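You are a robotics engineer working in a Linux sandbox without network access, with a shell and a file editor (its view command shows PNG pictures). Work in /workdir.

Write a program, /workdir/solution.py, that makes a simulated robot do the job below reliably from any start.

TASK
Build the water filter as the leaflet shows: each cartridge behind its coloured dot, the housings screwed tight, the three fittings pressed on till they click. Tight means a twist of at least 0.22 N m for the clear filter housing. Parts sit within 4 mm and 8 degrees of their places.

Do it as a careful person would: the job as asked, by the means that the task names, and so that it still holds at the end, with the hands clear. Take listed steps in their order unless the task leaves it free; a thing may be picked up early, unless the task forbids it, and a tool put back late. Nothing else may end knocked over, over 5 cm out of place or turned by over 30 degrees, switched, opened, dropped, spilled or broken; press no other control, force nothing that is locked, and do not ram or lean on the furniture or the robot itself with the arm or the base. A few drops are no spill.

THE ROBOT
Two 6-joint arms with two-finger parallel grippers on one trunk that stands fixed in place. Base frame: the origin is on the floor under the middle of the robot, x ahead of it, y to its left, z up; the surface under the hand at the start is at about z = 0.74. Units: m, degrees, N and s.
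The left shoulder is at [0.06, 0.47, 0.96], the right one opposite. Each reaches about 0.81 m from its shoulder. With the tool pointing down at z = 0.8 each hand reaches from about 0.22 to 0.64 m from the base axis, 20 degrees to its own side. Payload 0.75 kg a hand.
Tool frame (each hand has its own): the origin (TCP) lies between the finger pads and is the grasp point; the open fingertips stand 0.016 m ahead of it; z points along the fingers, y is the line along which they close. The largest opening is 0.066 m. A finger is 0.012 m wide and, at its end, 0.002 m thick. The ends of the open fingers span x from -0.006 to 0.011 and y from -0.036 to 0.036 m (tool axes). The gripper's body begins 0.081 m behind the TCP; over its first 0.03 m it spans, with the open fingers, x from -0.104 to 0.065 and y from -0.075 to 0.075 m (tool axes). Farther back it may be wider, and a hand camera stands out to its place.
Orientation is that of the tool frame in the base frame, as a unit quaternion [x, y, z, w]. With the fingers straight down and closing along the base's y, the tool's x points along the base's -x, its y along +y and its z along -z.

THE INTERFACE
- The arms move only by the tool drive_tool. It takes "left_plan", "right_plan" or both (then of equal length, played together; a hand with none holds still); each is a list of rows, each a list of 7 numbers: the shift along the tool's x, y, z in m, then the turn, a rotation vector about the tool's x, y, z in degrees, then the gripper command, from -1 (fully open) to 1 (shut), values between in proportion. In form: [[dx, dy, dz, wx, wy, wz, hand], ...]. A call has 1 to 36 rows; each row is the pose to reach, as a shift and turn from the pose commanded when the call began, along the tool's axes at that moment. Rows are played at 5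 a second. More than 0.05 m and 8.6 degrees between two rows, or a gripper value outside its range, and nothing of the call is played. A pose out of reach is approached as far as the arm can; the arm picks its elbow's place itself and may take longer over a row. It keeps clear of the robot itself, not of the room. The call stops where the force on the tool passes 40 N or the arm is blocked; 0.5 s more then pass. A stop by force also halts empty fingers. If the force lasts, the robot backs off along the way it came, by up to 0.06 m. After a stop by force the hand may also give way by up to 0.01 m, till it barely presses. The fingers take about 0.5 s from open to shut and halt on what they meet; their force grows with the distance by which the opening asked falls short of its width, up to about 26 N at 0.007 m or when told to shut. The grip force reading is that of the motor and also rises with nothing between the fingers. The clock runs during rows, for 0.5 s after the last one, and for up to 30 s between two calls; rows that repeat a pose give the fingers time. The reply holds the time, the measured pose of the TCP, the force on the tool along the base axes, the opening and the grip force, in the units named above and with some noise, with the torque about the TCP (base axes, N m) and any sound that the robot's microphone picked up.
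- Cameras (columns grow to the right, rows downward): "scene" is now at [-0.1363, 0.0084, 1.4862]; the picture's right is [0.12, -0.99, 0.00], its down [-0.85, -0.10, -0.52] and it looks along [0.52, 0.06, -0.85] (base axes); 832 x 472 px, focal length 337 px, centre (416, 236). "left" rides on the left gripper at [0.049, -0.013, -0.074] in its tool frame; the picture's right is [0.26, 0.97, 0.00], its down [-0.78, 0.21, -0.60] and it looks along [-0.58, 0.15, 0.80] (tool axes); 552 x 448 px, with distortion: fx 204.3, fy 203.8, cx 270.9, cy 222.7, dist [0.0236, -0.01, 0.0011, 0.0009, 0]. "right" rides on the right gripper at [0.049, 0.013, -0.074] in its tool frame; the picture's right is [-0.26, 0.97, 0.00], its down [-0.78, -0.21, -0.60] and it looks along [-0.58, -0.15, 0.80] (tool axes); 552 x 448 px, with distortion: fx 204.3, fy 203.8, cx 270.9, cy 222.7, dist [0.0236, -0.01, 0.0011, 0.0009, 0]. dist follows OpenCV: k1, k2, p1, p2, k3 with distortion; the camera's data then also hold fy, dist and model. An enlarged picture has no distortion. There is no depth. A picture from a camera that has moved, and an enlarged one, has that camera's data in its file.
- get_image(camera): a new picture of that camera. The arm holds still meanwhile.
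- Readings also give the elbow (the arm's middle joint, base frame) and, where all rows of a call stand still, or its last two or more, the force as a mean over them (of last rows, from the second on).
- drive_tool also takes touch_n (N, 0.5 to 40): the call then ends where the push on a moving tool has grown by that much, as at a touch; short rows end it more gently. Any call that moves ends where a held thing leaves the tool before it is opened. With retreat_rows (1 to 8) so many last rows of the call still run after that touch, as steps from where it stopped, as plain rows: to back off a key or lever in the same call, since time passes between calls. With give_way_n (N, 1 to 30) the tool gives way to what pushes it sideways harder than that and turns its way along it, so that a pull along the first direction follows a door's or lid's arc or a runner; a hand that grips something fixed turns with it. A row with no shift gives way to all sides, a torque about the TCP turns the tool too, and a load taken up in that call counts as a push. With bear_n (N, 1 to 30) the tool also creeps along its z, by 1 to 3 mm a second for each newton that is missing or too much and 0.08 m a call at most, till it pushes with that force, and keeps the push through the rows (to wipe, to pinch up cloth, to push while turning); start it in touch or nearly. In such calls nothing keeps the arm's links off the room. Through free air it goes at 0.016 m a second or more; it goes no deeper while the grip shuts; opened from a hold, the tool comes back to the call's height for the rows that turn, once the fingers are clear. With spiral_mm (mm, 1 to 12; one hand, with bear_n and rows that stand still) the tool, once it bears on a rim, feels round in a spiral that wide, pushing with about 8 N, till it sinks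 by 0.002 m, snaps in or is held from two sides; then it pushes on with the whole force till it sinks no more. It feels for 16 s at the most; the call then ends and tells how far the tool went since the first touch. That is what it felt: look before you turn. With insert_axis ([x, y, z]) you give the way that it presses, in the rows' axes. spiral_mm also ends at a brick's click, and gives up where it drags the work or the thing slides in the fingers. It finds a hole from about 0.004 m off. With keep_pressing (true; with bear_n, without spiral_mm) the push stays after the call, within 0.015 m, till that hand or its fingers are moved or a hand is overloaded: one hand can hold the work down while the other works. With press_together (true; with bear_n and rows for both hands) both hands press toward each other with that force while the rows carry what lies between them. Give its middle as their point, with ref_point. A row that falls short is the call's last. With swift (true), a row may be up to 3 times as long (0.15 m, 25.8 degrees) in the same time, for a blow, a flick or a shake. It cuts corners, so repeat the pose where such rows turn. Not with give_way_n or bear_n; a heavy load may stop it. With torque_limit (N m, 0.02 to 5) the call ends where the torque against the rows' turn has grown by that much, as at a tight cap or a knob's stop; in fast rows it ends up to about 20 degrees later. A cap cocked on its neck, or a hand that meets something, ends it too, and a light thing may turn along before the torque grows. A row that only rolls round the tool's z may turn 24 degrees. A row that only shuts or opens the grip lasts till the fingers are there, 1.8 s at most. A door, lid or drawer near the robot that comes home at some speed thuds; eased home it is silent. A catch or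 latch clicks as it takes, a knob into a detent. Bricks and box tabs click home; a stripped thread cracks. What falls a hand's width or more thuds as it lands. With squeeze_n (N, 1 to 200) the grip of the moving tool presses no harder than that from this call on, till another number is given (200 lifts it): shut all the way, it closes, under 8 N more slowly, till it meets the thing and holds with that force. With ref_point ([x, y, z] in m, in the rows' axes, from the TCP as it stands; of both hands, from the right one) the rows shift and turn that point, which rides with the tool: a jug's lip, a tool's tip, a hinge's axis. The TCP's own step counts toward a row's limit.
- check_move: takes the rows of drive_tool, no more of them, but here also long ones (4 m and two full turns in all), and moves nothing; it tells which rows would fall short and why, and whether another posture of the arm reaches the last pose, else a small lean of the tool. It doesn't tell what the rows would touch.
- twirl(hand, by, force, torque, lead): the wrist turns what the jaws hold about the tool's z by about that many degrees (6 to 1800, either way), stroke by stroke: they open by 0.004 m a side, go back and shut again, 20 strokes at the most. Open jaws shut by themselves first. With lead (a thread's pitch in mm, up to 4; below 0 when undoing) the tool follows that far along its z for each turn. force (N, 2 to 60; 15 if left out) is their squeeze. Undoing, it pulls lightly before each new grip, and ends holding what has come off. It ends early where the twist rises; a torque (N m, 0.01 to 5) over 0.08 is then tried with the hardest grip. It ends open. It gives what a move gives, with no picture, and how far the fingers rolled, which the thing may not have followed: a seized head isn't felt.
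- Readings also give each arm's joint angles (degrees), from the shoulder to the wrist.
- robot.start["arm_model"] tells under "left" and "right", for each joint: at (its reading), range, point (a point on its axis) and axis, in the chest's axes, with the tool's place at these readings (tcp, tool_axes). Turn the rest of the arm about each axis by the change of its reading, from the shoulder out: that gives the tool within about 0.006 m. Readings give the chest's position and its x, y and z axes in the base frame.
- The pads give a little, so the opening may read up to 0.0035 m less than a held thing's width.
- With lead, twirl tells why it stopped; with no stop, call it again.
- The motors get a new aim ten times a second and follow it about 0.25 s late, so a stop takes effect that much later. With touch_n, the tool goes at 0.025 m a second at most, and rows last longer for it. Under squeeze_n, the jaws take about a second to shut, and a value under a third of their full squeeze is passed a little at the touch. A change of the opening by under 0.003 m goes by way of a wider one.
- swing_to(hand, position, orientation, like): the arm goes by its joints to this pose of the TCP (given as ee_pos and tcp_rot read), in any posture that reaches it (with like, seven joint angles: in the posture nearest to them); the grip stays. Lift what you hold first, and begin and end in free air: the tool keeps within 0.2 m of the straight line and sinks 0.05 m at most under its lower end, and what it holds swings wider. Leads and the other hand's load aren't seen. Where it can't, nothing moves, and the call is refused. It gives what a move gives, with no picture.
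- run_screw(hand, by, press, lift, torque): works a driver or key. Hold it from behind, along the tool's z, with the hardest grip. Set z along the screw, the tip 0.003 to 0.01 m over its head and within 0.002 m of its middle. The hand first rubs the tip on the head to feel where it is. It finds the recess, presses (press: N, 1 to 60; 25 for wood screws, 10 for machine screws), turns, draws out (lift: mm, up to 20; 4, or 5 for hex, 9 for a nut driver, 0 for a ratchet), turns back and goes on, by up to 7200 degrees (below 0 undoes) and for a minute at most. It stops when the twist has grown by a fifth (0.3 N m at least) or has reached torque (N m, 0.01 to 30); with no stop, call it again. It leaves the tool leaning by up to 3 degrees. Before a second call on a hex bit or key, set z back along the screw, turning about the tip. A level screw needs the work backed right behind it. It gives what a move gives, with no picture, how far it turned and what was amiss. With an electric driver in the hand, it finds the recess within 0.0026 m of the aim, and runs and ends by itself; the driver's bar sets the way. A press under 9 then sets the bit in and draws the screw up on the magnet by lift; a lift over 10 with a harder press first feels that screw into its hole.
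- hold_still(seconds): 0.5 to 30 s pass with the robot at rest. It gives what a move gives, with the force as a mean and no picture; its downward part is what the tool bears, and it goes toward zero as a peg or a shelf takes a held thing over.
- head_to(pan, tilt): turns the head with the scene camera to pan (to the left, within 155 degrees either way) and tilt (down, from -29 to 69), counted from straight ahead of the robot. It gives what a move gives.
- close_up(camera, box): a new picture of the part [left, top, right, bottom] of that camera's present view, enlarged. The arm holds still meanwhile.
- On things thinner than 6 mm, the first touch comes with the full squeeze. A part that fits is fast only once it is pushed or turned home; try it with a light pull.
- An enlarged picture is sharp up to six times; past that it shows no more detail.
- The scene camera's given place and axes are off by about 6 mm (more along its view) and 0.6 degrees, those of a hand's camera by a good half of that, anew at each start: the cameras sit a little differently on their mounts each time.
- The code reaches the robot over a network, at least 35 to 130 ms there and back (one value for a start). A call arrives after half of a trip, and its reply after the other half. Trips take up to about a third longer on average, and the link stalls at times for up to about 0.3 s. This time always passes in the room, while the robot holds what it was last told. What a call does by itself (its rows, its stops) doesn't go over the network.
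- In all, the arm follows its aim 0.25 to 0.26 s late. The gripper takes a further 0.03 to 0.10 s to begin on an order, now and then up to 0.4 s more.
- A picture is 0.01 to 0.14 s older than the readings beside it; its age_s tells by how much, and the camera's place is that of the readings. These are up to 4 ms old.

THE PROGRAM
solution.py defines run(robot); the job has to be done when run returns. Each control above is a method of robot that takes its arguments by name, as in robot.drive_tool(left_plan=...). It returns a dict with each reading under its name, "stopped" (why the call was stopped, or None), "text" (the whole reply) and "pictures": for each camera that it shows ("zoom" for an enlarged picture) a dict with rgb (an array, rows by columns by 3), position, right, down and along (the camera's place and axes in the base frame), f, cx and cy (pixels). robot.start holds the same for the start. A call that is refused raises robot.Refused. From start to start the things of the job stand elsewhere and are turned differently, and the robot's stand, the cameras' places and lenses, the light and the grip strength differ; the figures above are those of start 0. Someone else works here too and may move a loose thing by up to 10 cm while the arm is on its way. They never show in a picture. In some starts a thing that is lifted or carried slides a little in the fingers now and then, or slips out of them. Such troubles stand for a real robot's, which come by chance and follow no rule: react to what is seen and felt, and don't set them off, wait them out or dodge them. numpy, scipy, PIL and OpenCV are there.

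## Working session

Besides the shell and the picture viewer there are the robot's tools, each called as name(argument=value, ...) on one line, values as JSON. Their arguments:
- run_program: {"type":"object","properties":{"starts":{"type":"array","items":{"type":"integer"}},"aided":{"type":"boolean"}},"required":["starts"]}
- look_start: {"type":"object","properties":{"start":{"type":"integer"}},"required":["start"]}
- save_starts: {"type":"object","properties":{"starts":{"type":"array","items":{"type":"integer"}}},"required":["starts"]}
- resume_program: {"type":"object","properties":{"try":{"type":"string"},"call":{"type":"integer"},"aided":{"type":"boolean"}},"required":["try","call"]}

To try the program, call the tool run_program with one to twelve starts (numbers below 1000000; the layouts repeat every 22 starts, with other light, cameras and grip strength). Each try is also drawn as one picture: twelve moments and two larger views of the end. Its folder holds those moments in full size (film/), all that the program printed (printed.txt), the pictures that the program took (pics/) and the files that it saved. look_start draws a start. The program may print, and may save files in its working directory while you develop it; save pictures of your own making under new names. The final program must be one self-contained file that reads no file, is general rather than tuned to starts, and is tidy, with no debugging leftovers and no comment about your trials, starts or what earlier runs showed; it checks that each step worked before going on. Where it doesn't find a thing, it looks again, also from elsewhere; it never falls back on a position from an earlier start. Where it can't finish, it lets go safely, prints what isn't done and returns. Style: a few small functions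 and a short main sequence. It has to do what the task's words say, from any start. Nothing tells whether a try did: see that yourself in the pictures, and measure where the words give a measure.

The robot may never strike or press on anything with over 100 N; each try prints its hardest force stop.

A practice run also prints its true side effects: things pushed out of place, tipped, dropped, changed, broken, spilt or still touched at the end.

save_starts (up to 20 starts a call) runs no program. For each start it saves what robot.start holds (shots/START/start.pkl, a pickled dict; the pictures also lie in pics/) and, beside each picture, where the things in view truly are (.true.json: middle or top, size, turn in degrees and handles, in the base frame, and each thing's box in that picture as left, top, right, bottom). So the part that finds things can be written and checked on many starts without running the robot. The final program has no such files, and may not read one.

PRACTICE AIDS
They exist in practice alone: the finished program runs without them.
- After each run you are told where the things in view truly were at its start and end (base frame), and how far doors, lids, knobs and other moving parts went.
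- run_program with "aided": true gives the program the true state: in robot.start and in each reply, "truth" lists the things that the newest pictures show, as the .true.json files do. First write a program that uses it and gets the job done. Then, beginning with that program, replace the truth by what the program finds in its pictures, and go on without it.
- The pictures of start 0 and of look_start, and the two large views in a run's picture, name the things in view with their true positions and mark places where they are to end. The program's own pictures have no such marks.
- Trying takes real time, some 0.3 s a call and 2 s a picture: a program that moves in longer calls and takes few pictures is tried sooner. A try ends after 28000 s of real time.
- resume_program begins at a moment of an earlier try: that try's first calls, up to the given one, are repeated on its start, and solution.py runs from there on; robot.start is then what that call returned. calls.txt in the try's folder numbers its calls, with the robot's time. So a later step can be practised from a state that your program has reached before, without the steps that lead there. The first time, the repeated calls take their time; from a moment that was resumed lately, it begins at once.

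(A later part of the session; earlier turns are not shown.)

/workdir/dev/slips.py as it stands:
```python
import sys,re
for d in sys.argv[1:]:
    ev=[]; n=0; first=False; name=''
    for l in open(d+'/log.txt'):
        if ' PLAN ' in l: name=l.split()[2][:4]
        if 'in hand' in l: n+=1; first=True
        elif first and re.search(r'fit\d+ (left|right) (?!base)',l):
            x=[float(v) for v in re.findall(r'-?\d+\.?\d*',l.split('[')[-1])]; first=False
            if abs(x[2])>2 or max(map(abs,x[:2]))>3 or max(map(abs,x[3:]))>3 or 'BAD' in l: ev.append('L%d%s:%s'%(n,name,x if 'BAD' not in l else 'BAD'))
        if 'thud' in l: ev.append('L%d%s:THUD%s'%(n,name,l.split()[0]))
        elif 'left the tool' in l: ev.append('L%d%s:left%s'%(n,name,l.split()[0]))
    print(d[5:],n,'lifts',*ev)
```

View /tmp/a.jpg

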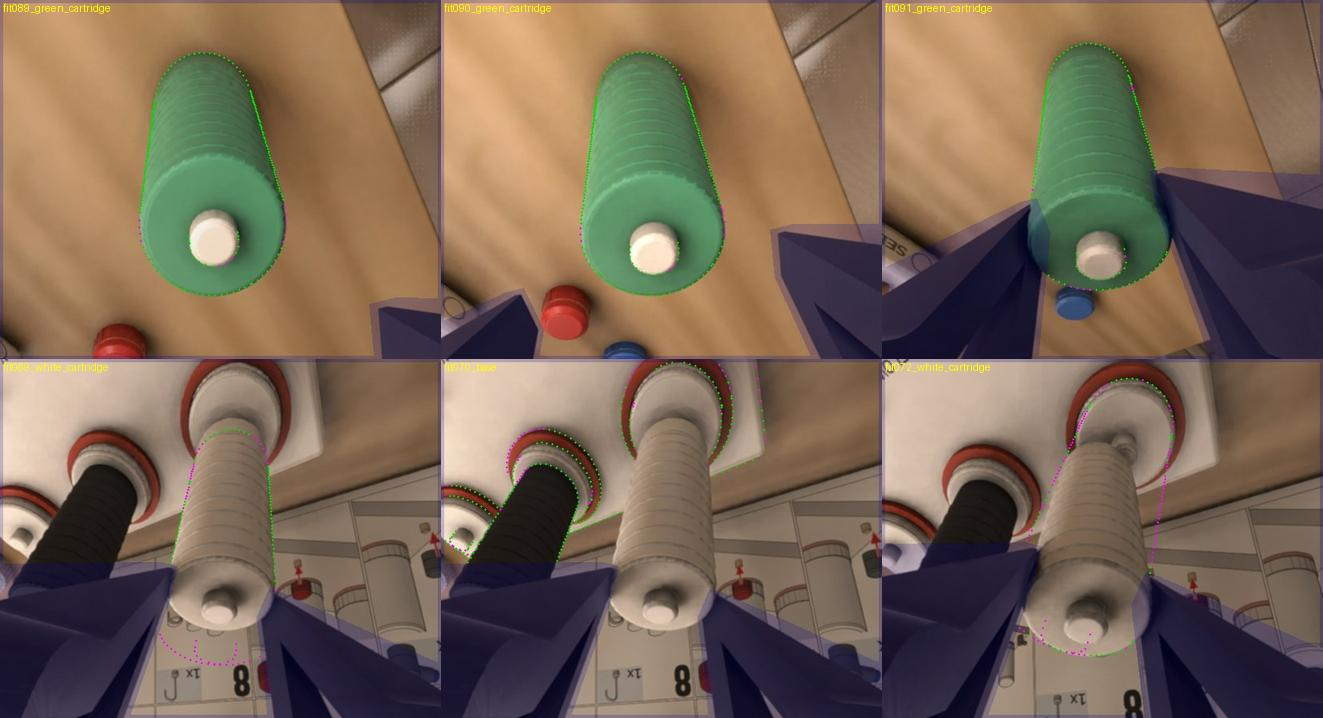

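```bash
cd /workdir
awk '/STEP .* screw/{n++} n==2' runs/027_start10/log.txt | grep -E "STROKES|stroke |lower|PRINT|fit|drive_tool" | sed -E 's/ +/ /g' | cut -c1-140 | head -14; echo; grep -E "STROKES|stroke |lower x|PRINT|STEP|PLAN" runs/027_start17/log.txt | awk '/STEP .* screw/{n++} n==2' | sed -E 's/ +/ /g' | cut -c1-110 | head -30
```

```text
#616 STROKES left 45.0 [ 0. -100.]
#623 fit163 left housing OK q0.32 n116 chi0.8 [ 0.2 0.2 -1. -0.1 0.3 -0. ]
#627 stroke 104 sum 104 False 
#629 fit164 left housing BAD q0.18 n128 chi3.4 [-2.8 4.7 -3.2 0. 0.1 0.3]
#633 stroke 105 sum 209 False 
#635 fit165 left housing BAD q0.16 n126 chi3.5 [-2.2 6.9 -2.3 0.1 0.2 0.4]
#640 stroke 105 sum 314 False 
#642 fit166 left housing BAD q0.10 n96 chi4.8 [-0.9 11.3 -2.2 0.1 0. 0.4]
#654 PRINT DEV SKIP the hand does not get where it should
#663 fit167 right housing OK q0.54 n223 chi1.0 [ 0.3 1.4 -1.1 -0.2 0.2 -0. ]
#665 fit168 right housing OK q0.55 n215 chi0.3 [-0.1 0.2 -0.1 -0. 0.1 0. ]
#668 fit169 right housing OK q0.52 n184 chi0.6 [ 0.4 -0.3 0.4 -0.1 0.2 -0. ]
#675 fit170 right housing OK q0.31 n145 chi0.7 [ 0.6 0.4 -0.1 0.2 -0.1 0. ]
#675 fit171 right base OK q0.45 n325 chi4.8 [-3.6 11.5 0.2 0.7 0.2 3. ]

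#665 STEP 12 screw housing real 2858 s
#665 STROKES left 60.0 [350. 290.]
#676 stroke 56 sum 56 False 
#682 stroke 55 sum 112 False 
#690 stroke 55 sum 167 False 
#697 stroke 57 sum 224 False 
#706 stroke 57 sum 280 False 
#713 stroke 57 sum 337 False 
#719 stroke 56 sum 394 False 
#725 stroke 57 sum 450 False 
#731 stroke 56 sum 507 False 
#737 stroke 56 sum 563 False 
#743 stroke 56 sum 619 False 
#749 stroke 56 sum 675 False 
#757 stroke 57 sum 732 False 
#764 stroke 56 sum 788 False 
#770 stroke 56 sum 844 False 
#776 stroke 57 sum 901 False 
#782 stroke 56 sum 957 False 
#790 stroke 56 sum 1013 False 
#797 stroke 55 sum 1068 False 
#805 stroke 55 sum 1123 False 
#811 stroke 55 sum 1178 False 
#817 stroke 55 sum 1233 False 
#823 stroke 55 sum 1288 False 
#829 stroke 55 sum 1343 False 
#835 stroke 55 sum 1398 False 
#841 stroke 55 sum 1453 False 
#847 stroke 55 sum 1508 False 
#853 stroke 55 sum 1564 False 
```

```bash
cd /workdir && wc -l src/*.py && cat mk.sh && ls dev
```

```text
   23 src/00_head.py
   85 src/10_geometry.py
   82 src/20_edges.py
   82 src/25_shapes.py
  141 src/30_picture.py
   57 src/35_detect.py
  106 src/40_belief.py
  151 src/50_arm.py
  102 src/60_plan.py
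  128 src/70_bench.py
  116 src/75_survey.py
  266 src/80_handle.py
   83 src/90_run.py
 1422 total
#!/bin/sh
cat src/*.py dev/h.py "$@" > solution.py && python3 -m py_compile solution.py
an1.py
ba1.py
ba2.py
ba3.py
data.py
e1.py
e10.py
e11.py
e2.py
e3.py
e4.py
e5.py
e6.py
e7.py
e8.py
e9.py
ed.py
err.pkl
err.py
err2.py
fing.py
h.py
h_old.py
ins.py
kin0.py
leaf.py
lib.py
m.py
mock.py
mocks.sh
mounts.pkl
none.py
pf.py
slips.py
src_old
sv.py
t1.py
t10.py
t11.py
t12.py
t13.py
t14.py
t15.py
t2.py
t3.py
t4.py
t5.py
t6.py
t7.py
t8.py
t9.py
vis0.py
vis1.py
watch.py
xlib.py
```

```bash
cd /workdir && cat src/00_head.py src/10_geometry.py src/20_edges.py src/25_shapes.py
```

```text
"""Builds the water filter of the leaflet: rings, cartridges, end pieces, housings, fittings."""
from collections import namedtuple
from functools import partial
from itertools import permutations, product

import cv2
import numpy as np
from numpy import radians
from numpy.linalg import cholesky, inv, norm
from scipy.linalg import block_diag
from scipy.ndimage import gaussian_filter1d
from scipy.spatial.transform import Rotation

TABLE = 0.74
UP = np.array([0.0, 0.0, 1.0])
Fit = namedtuple("Fit", "pose unknowns covariance quality count")
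Colour = namedtuple("Colour", "red blue hue_spread light light_spread")
SURE, SEEN = 0.26, 0.18
TOE = 25.0
FACETS = 0.00012
FAINT = 12.0
EDGE_NOISE = 1.5

# ---------------------------------------------------------------- geometry

def frame(position=(0, 0, 0), rotvec=(0, 0, 0)):
    T = np.eye(4)
    T[:3, :3] = cv2.Rodrigues(np.array(rotvec, float))[0]
    T[:3, 3] = position
    return T


def twisted(T, twist):
    """T after a shift and a turn, both given in its own axes."""
    return T @ frame(twist[:3], twist[3:])


def difference(A, B):
    """The twist that takes B to A."""
    D = inv(B) @ A
    return np.r_[D[:3, 3], Rotation.from_matrix(D[:3, :3]).as_rotvec()]


def apply(T, points):
    return np.asarray(points, float) @ T[:3, :3].T + T[:3, 3]


def raised(T, height):
    return frame(UP * height) @ T


def yaw_of(T):
    """The turn about the upright axis, for a thing that stands and for a tool alike."""
    return np.arctan2(-T[0, 1], T[1, 1])


def tool_pose(position, azimuth, tilt):
    """A tool that points toward the azimuth, tilted that far from straight down."""
    return frame(position, UP * azimuth) @ frame(rotvec=(0, np.pi - tilt, 0))


def line(A, B, step):
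    """Poses from A to B, at most step apart (a radian counts as 0.3 m)."""
    twist = difference(B, A)
    count = int(max(norm(twist[:3]), norm(twist[3:]) * 0.3) / step) + 1
    return [twisted(A, twist * k / count) for k in range(1, count + 1)]


def wrapped(angle):
    return (angle + np.pi) % (2 * np.pi) - np.pi


def unit(v):
    return v / (norm(v, axis=-1, keepdims=True) + 1e-12)


def deviations(mm, degrees):
    """Standard deviations of a twist; each of the two may be one number or three."""
    return np.r_[np.ones(3) * mm / 1000, np.ones(3) * radians(degrees)]


def peaks(spots, merit, spacing, count, least):
    """The spots of highest merit that lie some way apart."""
    best = []
    while len(best) < count and merit.max(initial=least) > least:
        best.append(spots[merit.argmax()])
        merit = np.where(norm(spots - best[-1], axis=1) < spacing, least, merit)
    return best


def placed(cylinders, T):
    """Upright cylinders (x, y, radius, bottom, top) that are given in the frame T."""
    middles = apply(T, np.c_[cylinders[:, :2], cylinders[:, 3:].mean(1)])
    return np.c_[middles[:, :2], cylinders[:, 2], middles[:, 2:] + np.diff(cylinders[:, 3:]) * (-0.5, 0.5)]


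def hidden_by(points, eye, cylinders):
    """Which points lie behind upright cylinders, seen from eye."""
    hidden = np.zeros(len(points), bool)
    ray = eye - points
    for x, y, radius, bottom, top in cylinders:
        q = points[:, :2] - (x, y)
        a, b = (ray[:, :2] ** 2).sum(1) + 1e-12, (q * ray[:, :2]).sum(1)
        root = np.sqrt(np.maximum(b * b - a * ((q ** 2).sum(1) - radius ** 2), 0))
        span = np.sort((np.array([[bottom], [top]]) - points[:, 2]) / (ray[:, 2] + 1e-12), axis=0)
        hidden |= np.maximum(np.maximum((-b - root) / a, span[0]), 1e-3) < np.minimum((root - b) / a, span[1])
    return hidden


# ---------------------------------------------------------------- edge models
# An edge model is an array with one row for each point: its place (3), its tangent (3),
# a direction that leads out of the surface there (3), and the contrast expected across it.

ANY, LIGHT, DARK, RED, BLUE, GREEN, BRASS, PALE = range(8)
CONTRAST = np.array([[0, 0, 0], [.33, .33, .33], [-.33, -.33, -.33], [1, -1, 0], [-1, 0, 1],
                     [-1, 1, 0], [0, 0, -.8], [-.7, 0, 1]], np.float32)


def line_edges(a, b, outward, contrast, step):
    a, b = np.array(a, float), np.array(b, float)
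    count = max(int(norm(b - a) / step), 1)
    points = a + (b - a) * (np.arange(count)[:, None] + 0.5) / count
    return np.c_[points, np.tile(np.r_[unit(b - a), outward, contrast], (count, 1))]


def turned_edges(profile, eye, step, at=(0, 0)):
    """The outline of a turned shape. The profile runs from the top down in rows of radius and
    height (mm), contrast as an outline and contrast as an inner crease (None: not looked for)."""
    r, z = np.array([row[:2] for row in profile]).T / 1000
    eye = eye - (*at, 0)
    bearing, distance = np.arctan2(eye[1], eye[0]), np.hypot(*eye[:2])
    count = max(int(2 * np.pi * abs(r).max() / step), 12)
    angle = bearing + np.arange(count) * 2 * np.pi / count
    radial, around = [np.c_[np.cos(a), np.sin(a), 0 * a] for a in (angle, angle + np.pi / 2)]
    out, up = -np.diff(z), np.diff(r)
    facing = out[:, None] * (radial @ eye - r[:-1, None]) + (up * (eye[2] - z[:-1]))[:, None] > 0
    facing = np.vstack([np.full(count, eye[2] > z[0]), facing, np.full(count, eye[2] < z[-1])])
    edges = [np.zeros((0, 10))]
    for k, (_, _, outline, crease) in enumerate(profile):
        for seen, contrast in ((facing[k] != facing[k + 1], outline), (facing[k] & facing[k + 1], crease)):
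            if contrast is not None:
                edges.append(np.c_[radial * r[k] + (0, 0, z[k]), around, radial, np.full(count, contrast)][seen])
        if k + 1 < len(r) and out[k] > step / 2 and outline is not None:
            cosine = (r[k] - up[k] * (eye[2] - z[k]) / out[k]) / distance
            for a in (bearing + np.arccos(cosine) * np.array([1, -1]) if abs(cosine) < 1 else ()):
                u = np.array([np.cos(a), np.sin(a), 0])
                edges.append(line_edges(u * r[k] + (0, 0, z[k]), u * r[k + 1] + (0, 0, z[k + 1]), u, outline, step))
    return np.vstack(edges) + np.r_[at, np.zeros(8)]


def moved_edges(model, T, eye):
    """The edges of a model whose own frame lies at T."""
    edges = model(apply(inv(T), eye))
    return np.c_[apply(T, edges[:, :3]), edges[:, 3:6] @ T[:3, :3].T, edges[:, 6:9] @ T[:3, :3].T, edges[:, 9]]


def tube_edges(path, radius, contrast, eye, step):
    """The outline of a tube that bends in the x-z plane, with that of its open end."""
    end = frame(path[-1], (0, np.arctan2(*(path[-1] - path[-2])[::2]), 0))
    rim = [(radius * 1000, 0, contrast, None), (radius * 1000, -0.01, None, None)]
    edges = [moved_edges(lambda eye: turned_edges(rim, eye, step), end, eye)]
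    for a, b in zip(path, path[1:]):
        side = unit(np.cross(b - a, eye - a))
        edges += [line_edges(a + u * radius, b + u * radius, u, contrast, step) for u in (side, -side)]
    return np.vstack(edges)


def base_edges(eye, step):
    edges = [turned_edges(shape, eye, step, at) for at in BOSSES for shape in (BOSS, PEG)]
    edges += [turned_edges(STUB, eye, step * 0.6, at) for at in STUBS.values()]
    for axis, side in ((0, 1), (0, -1), (1, 1), (1, -1)):
        outward, along = side * np.eye(3)[axis], np.eye(3)[1 - axis] * (SLAB[1 - axis] - 0.006)
        beyond = eye @ outward - SLAB[axis]
        if beyond < 0:
            over_bevel = eye[2] - SLAB[2] > -beyond
            middle = outward * (SLAB[axis] - BEVEL * (not over_bevel)) + (0, 0, SLAB[2] - BEVEL * over_bevel)
            edges.append(line_edges(middle - along, middle + along, outward, LIGHT, step * 1.5))
    edges = np.vstack(edges)
    solid = [(*at, *size) for at in BOSSES for size in ((0.0208, 0.028, 0.0427), (0.004, 0.043, 0.054))]
    return edges[~hidden_by(edges[:, :3], eye, solid)]


def finger_edges(width):
    edges = []
    for side in (1, -1):
        near, far, root, near_back, shoulder = (FINGER + (0, width / 2, 0)) * (1, side, 1)
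        edges += [line_edges(near, far, (0, -side, 0), DARK, 0.001),
                  line_edges(far, (far + root) / 2, (0, -side, 0), DARK, 0.0015),
                  line_edges(near_back, shoulder, (0, side, 0), DARK, 0.002)]
    return np.vstack(edges)
class Shape:
    """A kind of part: turned profiles and bent tubes about its upright axis, and where it is gripped (mm)."""

    def __init__(self, name, colour, profiles, grip_height, grip_width, tubes=()):
        self.name, self.colour, self.profiles = name, colour, profiles
        self.grip_height, self.grip_width = grip_height / 1000, grip_width / 1000
        self.tubes = [(np.insert(path, 1, 0, axis=1) / 1000, radius / 1000, contrast) for path, radius, contrast in tubes]
        rims = np.array([row[:2] for profile in profiles for row in profile]) / 1000
        self.radius = rims[:, 0].max()
        self.solids = np.array([(0, 0, self.radius, 0, rims[:, 1].max())] + [
            (x, 0, radius, z - radius, z + radius) for path, radius, _ in self.tubes for a, b in zip(path, path[1:])
            for x, _, z in np.linspace(a, b, int(norm(b - a) / 0.009) + 2)[1:]])
        self.height = self.solids[:, 4].max()
        self.skin = np.outer(np.linspace(0.1, 0.9, 7), UP * rims[:, 1].max())
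        self.hull = np.array([(x + r * np.cos(a), r * np.sin(a), z) for x, _, r, *ends in self.solids for z in ends
                              for a in np.arange(0, 2 * np.pi, np.pi / 6 if r > 0.008 else np.pi / 2)])

    def cylinders(self, pose):
        return placed(self.solids, pose)

    def leeway(self, mm, lean, turn):
        """A spread of its pose; a turn about its axis shows only on a part with a nozzle or neck."""
        return deviations(np.array(mm), np.array([lean, lean, turn * bool(self.tubes)]))

    def edges(self, eye, step):
        edges = np.vstack([turned_edges(profile, eye, step) for profile in self.profiles]
                          + [tube_edges(*tube, eye, step) for tube in self.tubes])
        core = [(0, 0, r / 1000 - 0.001, z_low / 1000, z / 1000 - 0.001) for profile in self.profiles
                for (r, z, *_), (_, z_low, *_) in zip(profile, profile[1:]) if z - z_low > 8]
        return edges[~hidden_by(edges[:, :3], eye, core)]


def cartridge(name, colour, contrast):
    nub = [(4.2, 101, LIGHT, None), (5.7, 100, LIGHT, None), (5.7, 95.5, None, None)]
    body = [(16.7, 94.4, contrast, None), (17.5, 92.9, contrast, None), (17.5, 0, contrast, None)]
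    return Shape(name + " cartridge", colour, [nub, body], 80, 34.6)


def outline(contrast, *corners):
    return [(*corner, contrast, None) for corner in corners]


WHITE = Colour(0.34, 0.328, 0.03, 0.8, 0.5)
RING = Shape("ring", Colour(0.59, 0.17, 0.08, 0.5, 0.8), [outline(RED, (28.35, 6), (28.95, 5.4), (28.95, 0.6), (28.35, 0)),
                                                          outline(RED, (-24.6, 6), (-24, 5.4), (-24, 0.6), (-24.6, 0))], 3, 58)
BEADS = np.array([(0.0265 * np.cos(a), 0.0265 * np.sin(a), 0.003, 0, 0.006) for a in np.arange(30) * np.pi / 15])
RING.skin = BEADS[::3, :3] + 0.001 * UP
CARTRIDGES = [cartridge("white", WHITE, ANY), cartridge("black", Colour(0.34, 0.33, 0.06, 0.2, 0.55), DARK),
              cartridge("green", Colour(0.24, 0.33, 0.05, 0.38, 0.7), GREEN)]
CAP = Shape("end piece", Colour(0.19, 0.51, 0.1, 0.55, 0.8), [outline(BLUE, (11.5, 12), (14, 9.5), (14, 0))], 7, 28)
HOUSING = Shape("housing", Colour(0.32, 0.35, 0.04, 0.75, 0.8),
                [outline(PALE, (24.4, 125), (27.8, 121.8)) + [(27.8, 17, None, None)], [(28.7, 17, ANY, ANY), (28.7, 0, ANY, None)]], 108, 55.5)
ELBOW = Shape("elbow", Colour(0.327, 0.345, 0.04, 0.45, 0.7), [outline(ANY, (8.5, 30), (10.5, 28), (10.5, 0))], 16, 21,
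              [([(11, 21.5), (21.9, 21.5)], 6.3, ANY), ([(22.1, 21.5), (25.4, 21.5)], 5.2, BLUE)])
KNOB = Shape("knob", Colour(0.61, 0.19, 0.12, 0.55, 0.8), [outline(RED, (9.4, 20.1), (12.6, 16.7), (12.6, 0))], 12, 25)
SPOUT = Shape("spout", Colour(0.35, 0.32, 0.09, 0.5, 2), [[(9.5, 24.3, ANY, ANY), (15, 19.5, ANY, ANY), (15, 0, ANY, None)]], 80, 8,
              [([(0, 26), (0, 112), (2.5, 122), (12.5, 132), (27, 136), (39.5, 135.5), (49.5, 132.5), (55, 123), (56, 102)], 4, ANY)])
EASIEST_FIRST = [*CARTRIDGES[:0:-1], CAP, KNOB, HOUSING, CARTRIDGES[0], RING, ELBOW, SPOUT]

# The filter base, in its own frame: x to the back, y to the left, z up from the table.
SLAB, BEVEL = (0.060, 0.125, 0.028), 0.0034
BOSSES = [(0.022, 0.083), (0.022, 0.0), (0.022, -0.083)]
STUBS = {"elbow": (-0.042, 0.1), "knob": (-0.042, -0.04), "spout": (-0.042, -0.1)}
DOTS = np.array([[(-0.06, y + 0.0215 + side, 0.014) for side in (-0.002, 0, 0.002)] for _, y in BOSSES])
DOT_COLOURS = [Colour(0.36, 0.31, 0.05, 0.55, 0.5), Colour(0.4, 0.26, 0.2, 0.09, 0.6), Colour(0.28, 0.3, 0.04, 0.27, 0.6)]
BOSS = [(21.3, 43, ANY, None), (23, 41.2, ANY, None), (23, 33.5, None, None), (22.7, 28, None, None)]
PEG = [(4.2, 55, LIGHT, None), (5.9, 53.5, ANY, None), (5.9, 44, None, None), (5.9, 43, None, None)]
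STUB = outline(BRASS, (2.6, 39.1), (4.25, 37.7), (4.25, 28))
BASE = Shape("base", Colour(0.33, 0.33, 0.3, 1, 3), [BOSS], 0, 0)
BASE.edges, BASE.hull = base_edges, np.array([(x, y, z) for x in (-1, 1) for y in (-1, 1) for z in (0, 2)]) * SLAB
BASE.skin = np.array([(-0.022, y, SLAB[2]) for y in np.linspace(-0.11, 0.11, 12)])
BASE.solids = np.array([(*at, *size) for at in BOSSES for size in ((0.023, 0, 0.043), (0.006, 0, 0.055))]
                       + [(*at, 0.005, 0, 0.04) for at in STUBS.values()])

# The hand, in the tool's frame; a finger's y counts from its inner face.
FINGER = np.array([[8.15, 0, 16], [-1.6, 0, 16], [-20.35, 5.4, -35], [8.15, 2.16, 16], [14.5, 15.3, -15]]) / 1000
FINGER_HULL = np.array([[9, -1, 17], [-2.5, -1, 17], [9, 3.5, 17], [-2.5, 3.5, 17], [-30, 6, -60], [27, 6, -60],
                        [16, 17, -15], [26, 40, -50], [-26, 40, -50]]) / 1000
PINCH = np.array([0.0035, 0, 0.0115])
HAND_BOXES = np.array([[-35, 35, -75, 75, -111, -81], [35, 65, -33, 33, -100, -70], [-104, -35, -25, 25, -125, -81],
                       [-40, 40, -40, 40, -220, -111]]) / 1000
```

```bash
cd /workdir && cat src/30_picture.py src/35_detect.py src/40_belief.py
```

```text
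# ---------------------------------------------------------------- pictures

def camera_pose(data):
    axes = np.array([data["right"], data["down"], data["along"]]).T
    return frame(data["position"], Rotation.from_matrix(axes).as_rotvec())


class Picture:
    """An undistorted picture, its camera's pose, and a mask of the pixels that may be used."""

    def __init__(self, data, pose, white=None):
        self.rgb, self.pose, self.white = data["rgb"].astype(np.float32), pose, white
        self.tones = 110 * np.log(self.rgb + TOE)
        self.focal, self.centre = data["f"], np.array([data["cx"], data["cy"]])
        self.usable = np.zeros(self.rgb.shape[:2], np.uint8)
        self.usable[4:-4, 4:-4] = 1
        self.slopes = {}

    def project(self, points):
        local = apply(inv(self.pose), points)
        return local[..., :2] / np.maximum(local[..., 2:], 0.005) * self.focal + self.centre

    def hide(self, points):
        hull = cv2.convexHull(self.project(points).clip(-3000, 3000).astype(np.int32))
        cv2.fillConvexPoly(self.usable, hull, 0)

    def colour_at(self, points):
        return np.median(sample(self.rgb, self.project(points)[None])[0], axis=0)

    def likeness(self, points, colour):
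        """How like that colour the picture is at each point (hypotheses by points), from 0 to 1."""
        pixels = self.project(points)
        rgb = sample(self.rgb, pixels) / self.white + 0.01
        shares = rgb[..., ::2] / rgb.sum(-1, keepdims=True)
        off = ((shares - (colour.red, colour.blue)) ** 2).sum(-1) / colour.hue_spread ** 2
        return np.exp(-off / 2 - (np.log(rgb.mean(-1) / colour.light) / colour.light_spread) ** 2 / 2) * sample(self.usable, pixels)

    def normals(self, edges, pose):
        points = apply(pose, edges[:, :3])
        tangent, outward = [self.project(points + 1e-4 * edges[:, k:k + 3] @ pose[:3, :3].T) - self.project(points) for k in (3, 6)]
        normals = unit(tangent)[:, ::-1] * (1, -1)
        return normals * np.where((normals * outward).sum(1) < 0, -1, 1)[:, None]

    def slope(self, contrast, blur):
        """The gradient of the colour that marks this contrast, as the height of a step."""
        if (contrast, blur) not in self.slopes:
            grey = cv2.GaussianBlur(self.tones @ CONTRAST[contrast], (0, 0), blur)
            both = np.dstack([cv2.Sobel(grey, -1, 1, 0), cv2.Sobel(grey, -1, 0, 1)])
            self.slopes[contrast, blur] = both * (-0.3 * blur) * self.usable[..., None]
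        return self.slopes[contrast, blur]

    def agreement(self, pixels, normals, contrasts, blur):
        """How well the picture shows an edge at each pixel (hypotheses by points), from 0 to 1."""
        result = np.zeros(pixels.shape[:2], np.float32)
        normals = np.broadcast_to(normals, pixels.shape)
        for contrast in np.unique(contrasts):
            these = contrasts == contrast
            for channel in [contrast] if contrast != ANY else [LIGHT, PALE]:
                g, n = sample(self.slope(channel, blur), pixels[:, these]), normals[:, these]
                across = g[..., 0] * n[..., 0] + g[..., 1] * n[..., 1]
                across = (np.abs(across) if contrast == ANY else across) - np.abs(g[..., 0] * n[..., 1] - g[..., 1] * n[..., 0])
                result[:, these] = np.maximum(result[:, these], across / (np.abs(across) + FAINT))
        return result

    def nearest_edges(self, pixels, normals, contrasts, reach):
        """For each point the way along its normal to the likeliest edge, and that edge's strength."""
        way = np.arange(-reach - 3, reach + 3.1, 0.5)
        lines = pixels[:, None] + way[:, None] * normals[:, None]
        colours = sum(sample(self.tones, lines + k * normals[:, None, ::-1] * (1, -1)) for k in (-2, 0, 2)) / 3
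        change = -gaussian_filter1d(colours, 2.0, axis=1, order=1) * 6
        height = np.where(contrasts[:, None] == ANY, norm(change, axis=2) * 0.6,
                          np.einsum("nkc,nc->nk", change, CONTRAST[contrasts]))[:, 5:-5]
        peak = (height[:, 1:-1] >= height[:, :-2]) & (height[:, 1:-1] > height[:, 2:]) & (height[:, 1:-1] > 0)
        merit = peak * np.sqrt(height[:, 1:-1].clip(0)) * np.exp(-(way[6:-6] / reach) ** 2)
        best = merit.argmax(1)
        a, b, c = [height[np.arange(len(best)), best + k] for k in range(3)]
        found = merit.max(1) > 0
        return (way[6:-6][best] + 0.25 * (a - c) / np.minimum(a - 2 * b + c, -1e-6)) * found, found * b / (abs(b) + FAINT)


def sample(image, pixels):
    pixels = pixels.astype(np.float32)
    return np.concatenate([cv2.remap(image, part, None, cv2.INTER_LINEAR)
                           for part in np.array_split(pixels, len(pixels) // 30000 + 1)])


def linearise(picture, model, pose, spread):
    """A model's usable edge points in the picture, and how they move with each unknown."""
    edges = model(apply(inv(pose), picture.pose[:3, 3]), pose)
    points = apply(pose, edges[:, :3])
    keep = sample(picture.usable, picture.project(points)[None])[0] > 0 if len(points) else []
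    edges, points = edges[keep], points[keep]
    pixels = picture.project(points)
    shifts = (spread[:3].T[:, None] + np.cross(spread[3:].T[:, None], edges[:, :3])) @ pose[:3, :3].T
    return pixels, picture.normals(edges, pose), edges[:, 9].astype(int), (picture.project(points + 1e-3 * shifts) - pixels) * 1e3


def search(picture, pixels, normals, contrasts, motion):
    """A few likely values of the unknowns, found by trying many, from blurred to sharp."""
    random, size = np.random.default_rng(0), len(motion)
    stiffness = np.einsum("anc,bnc->ab", motion, motion) / len(pixels)
    trials = random.normal(size=(4000, size)) * 1.2
    widest = np.sqrt(np.linalg.eigvalsh(stiffness)[-1])
    for blur in [b for b in (8, 4, 2) if b < widest / 2.5] + [1.2]:
        step = cholesky(inv(stiffness / (1.2 * blur) ** 2 + 2 * np.eye(size)))
        for _ in range(2):
            places = pixels + np.tensordot(trials, motion, 1)
            merit = picture.agreement(places, normals, contrasts, blur).mean(1) - 0.004 * (trials ** 2).sum(1)
            best, left = [], trials[np.argsort(-merit)[:400]]
            while len(left) and len(best) < 12:
                best.append(left[0])
                left = left[(((left - left[0]) @ stiffness) * (left - left[0])).sum(1) > (0.8 * blur) ** 2]
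            trials = np.vstack([best, np.repeat(best, 60, 0) + random.normal(size=(60 * len(best), size)) @ step.T * 0.6])
    return best[:4]


def refine(picture, model, pose, spread, x, reaches=(5, 4, 3, 2, 2)):
    """The fit nearest to the unknowns x, by drawing the model's points to the picture's edges."""
    for reach in reaches:
        pixels, normals, contrasts, motion = linearise(picture, model, twisted(pose, spread @ x), spread)
        if len(pixels) < 15:
            return Fit(pose, x, np.eye(len(x)), 0.0, 0)
        offset, strength = picture.nearest_edges(pixels, normals, contrasts, reach)
        slope, step = np.einsum("knc,nc->nk", motion, normals), 0 * x
        leeway = np.hypot(reach / 3, FACETS * picture.focal / norm((pose - picture.pose)[:3, 3]))
        for _ in range(4):
            weight = strength / (1 + ((offset - slope @ step) / leeway) ** 2) ** 2
            information = slope.T @ (slope * weight[:, None]) / EDGE_NOISE ** 2 + np.eye(len(x))
            step = np.linalg.solve(information, slope.T @ (weight * offset) / EDGE_NOISE ** 2 - x)
        x = x + step
    return Fit(twisted(pose, spread @ x), x, inv(information), weight.mean(), len(weight))


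def fit(picture, model, pose, spread):
    """Fit an edge model whose pose may be off by twists of spread @ (unit normal unknowns)."""
    pixels, normals, contrasts, motion = linearise(picture, model, pose, spread)
    some = slice(None, None, len(pixels) // 250 + 1)
    guesses = search(picture, pixels[some], normals[some], contrasts[some], motion[:, some]) if len(pixels) >= 15 else []
    return max([refine(picture, model, pose, spread, x) for x in guesses or [np.zeros(spread.shape[1])]],
               key=lambda found: found.quality * min(found.count / max(len(pixels), 1), 1) - 0.004 * norm(found.unknowns) ** 2)


# ---------------------------------------------------------------- finding things on the table

def visible_edges(picture, shape, blockers):
    """The shape's edge model for this picture, less what upright cylinders hide."""
    def model(eye, pose):
        edges = shape.edges(eye, np.clip(5 * norm(eye) / picture.focal, 0.0007, 0.003))
        return edges[~hidden_by(apply(pose, edges[:, :3]), picture.pose[:3, 3], blockers)]
    return model


def outline_merits(picture, edges, pose, spots):
    """How well each edge point shows with the pose shifted to each spot."""
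    pixels = picture.project(apply(pose, edges[:, :3]) + (spots - pose[:3, 3])[:, None])
    return picture.agreement(pixels, picture.normals(edges, pose), edges[:, 9].astype(int), 1.5)


def likely_spots(picture, shape, spots, count, yaw=0.0):
    """The few spots where the shape's colour and the outline of its body show best."""
    if not len(spots):
        return []
    likeness = picture.likeness(spots[:, None] + shape.skin, shape.colour).mean(1)
    spots, merit = spots[likeness > 0.25], np.sqrt(likeness[likeness > 0.25])
    tiles = np.round(spots[:, :2] / 0.06) @ (1, 1000)
    for tile in np.unique(tiles):
        middle = frame(spots[tiles == tile].mean(0), UP * yaw)
        edges = shape.edges(apply(inv(middle), picture.pose[:3, 3]), 0.004)
        body = edges[norm(edges[:, :2], axis=1) < shape.radius + 0.001] if shape.tubes else edges
        merit[tiles == tile] *= outline_merits(picture, body, middle, spots[tiles == tile]).mean(1)
    return peaks(spots, merit, 0.012, count, 0.1)


def aligned(picture, shape, spot, yaws):
    """The upright pose near a spot that explains the most edges in the picture."""
    near, merits = spot + np.mgrid[-4:5, -4:5, :1].reshape(3, -1).T * 0.001, []
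    for yaw in yaws:
        pose = frame(spot, UP * yaw)
        eye = apply(inv(pose), picture.pose[:3, 3])
        edges = shape.edges(eye, 0.002)
        cells = picture.project(apply(pose, edges[:, :3])) / picture.focal * norm(eye) // 0.003
        distinct = np.unique(cells, axis=0, return_index=True)[1]
        merits.append((outline_merits(picture, edges[distinct], pose, near) - 0.2).sum(1))
    turn, shift = np.unravel_index(np.argmax(merits), np.shape(merits))
    return frame(near[shift], UP * yaws[turn])


def judge(picture, shape, pose, blockers):
    """How sure it is that the shape stands about there, and its best pose."""
    spread = np.diag(deviations(np.array([2, 2, 1]), np.array([0.7, 0.7, 4])))
    found = refine(picture, visible_edges(picture, shape, blockers), pose, spread, np.zeros(6), (4, 3, 2.5))
    skin = apply(found.pose, shape.skin)
    seen = ~hidden_by(skin, picture.pose[:3, 3], blockers)
    likeness = picture.likeness(skin[None], shape.colour)[0] @ seen / max(seen.sum(), 0.6 * len(skin))
    return found.quality * np.sqrt(likeness), frame((*found.pose[:2, 3], TABLE), UP * yaw_of(found.pose))


# ---------------------------------------------------------------- what is known, and how well

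class Belief:
    """A Kalman filter over all that is uncertain; each arm, camera and thing owns a block of it."""

    def __init__(self):
        self.mean, self.covariance = np.zeros(0), np.zeros((0, 0))

    def add(self, spread):
        self.mean = np.r_[self.mean, 0 * spread]
        self.covariance = block_diag(self.covariance, np.diag(spread ** 2))
        return slice(len(self.mean) - len(spread), len(self.mean))

    def loosen(self, block, covariance, keep=1.0):
        self.mean[block] *= keep
        self.covariance[block] *= keep
        self.covariance[:, block] *= keep
        self.covariance[block, block] += covariance

    def slope(self, pose_of):
        pose = pose_of(self.mean)
        return np.array([difference(pose_of(self.mean + step), pose) for step in np.eye(len(self.mean)) * 1e-5]).T * 1e5

    def replace(self, block, pose_of):
        """Let the block stand for the error of that pose from now on."""
        change = np.eye(len(self.mean))
        change[block] = self.slope(pose_of)
        self.covariance = change @ self.covariance @ change.T
        self.mean[block] = 0

    def spread(self, pose_of, noise):
        """The spread of a pose, and how unit normal unknowns of that spread bear on the belief."""
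        slope = self.slope(pose_of)
        spread = cholesky(slope @ self.covariance @ slope.T + np.diag(noise ** 2))
        return spread, self.covariance @ slope.T @ inv(spread).T

    def learn(self, gain, found):
        self.mean += gain @ found.unknowns
        self.covariance -= gain @ (np.eye(6) - found.covariance) @ gain.T


class Thing:
    """A thing with an uncertain pose, either in the room or on its carrier (a hand, the base)."""

    def __init__(self, belief, shape):
        self.belief, self.shape, self.block = belief, shape, belief.add(np.zeros(6))
        self.carrier, self.anchor, self.seated, self.sureness = None, None, False, SURE

    def local(self, x=None):
        return twisted(self.anchor, (self.belief.mean if x is None else x)[self.block])

    def pose(self, x=None):
        return self.carrier.pose(x) @ self.local(x) if self.carrier else self.local(x)

    def foot(self):
        """Where its foot would be if it stood upright about its grip."""
        return apply(self.pose(), UP * self.shape.grip_height) - UP * self.shape.grip_height

    def forget(self):
        self.carrier, self.anchor = None, None

    def put(self, anchor, spread, carrier=None):
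        self.carrier, self.anchor = carrier, anchor
        self.belief.loosen(self.block, np.diag(spread ** 2), keep=0)

    def loosen(self, spread):
        self.belief.loosen(self.block, np.diag(spread ** 2))

    def hand_to(self, carrier):
        def relative(x):
            return inv(carrier.pose(x)) @ self.pose(x) if carrier else self.pose(x)
        anchor = relative(self.belief.mean)
        self.belief.replace(self.block, relative)
        self.carrier, self.anchor = carrier, anchor


class Camera:
    """A camera that sits a little off its given place, on the head or on a hand."""

    def __init__(self, robot, belief, name, mount_error, arm=None):
        self.robot, self.belief, self.name, self.arm = robot, belief, name, arm
        self.block = belief.add(mount_error)
        self.white = np.full(3, 180, np.float32)
        self.mount(robot.start)

    def mount(self, reply):
        self.lens = reply["pictures"][self.name]
        self.given = (inv(self.arm.reading) if self.arm else np.eye(4)) @ camera_pose(self.lens)

    def pose(self, x=None):
        own = twisted(self.given, (self.belief.mean if x is None else x)[self.block])
        return self.arm.pose(x) @ own if self.arm else own

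    def picture(self, points, fingers=False):
        """An enlarged picture that shows as much of these points as the camera sees."""
        size = np.array(self.lens["rgb"].shape[1::-1])
        points = np.vstack([points + shift for shift in np.r_[np.eye(3), -np.eye(3)] * 0.012])
        pixels = Picture(self.lens, self.pose()).project(points).clip(0, size)
        extent = size * np.clip((np.ptp(pixels, axis=0) / size).max(), 0.17, 1)
        corner = ((pixels.min(0) + pixels.max(0) - extent) / 2).clip(0, size - extent)
        reply = self.robot.close_up(camera=self.name, box=[int(v) for v in (*corner, *(corner + extent))])
        picture = Picture(reply["pictures"]["zoom"], self.pose(), self.white)
        for side in (1, -1) if self.arm and not fingers else ():
            picture.hide(apply(self.arm.pose(), (FINGER_HULL + (0, self.arm.width / 2, 0)) * (1, side, 1)))
        return picture
```

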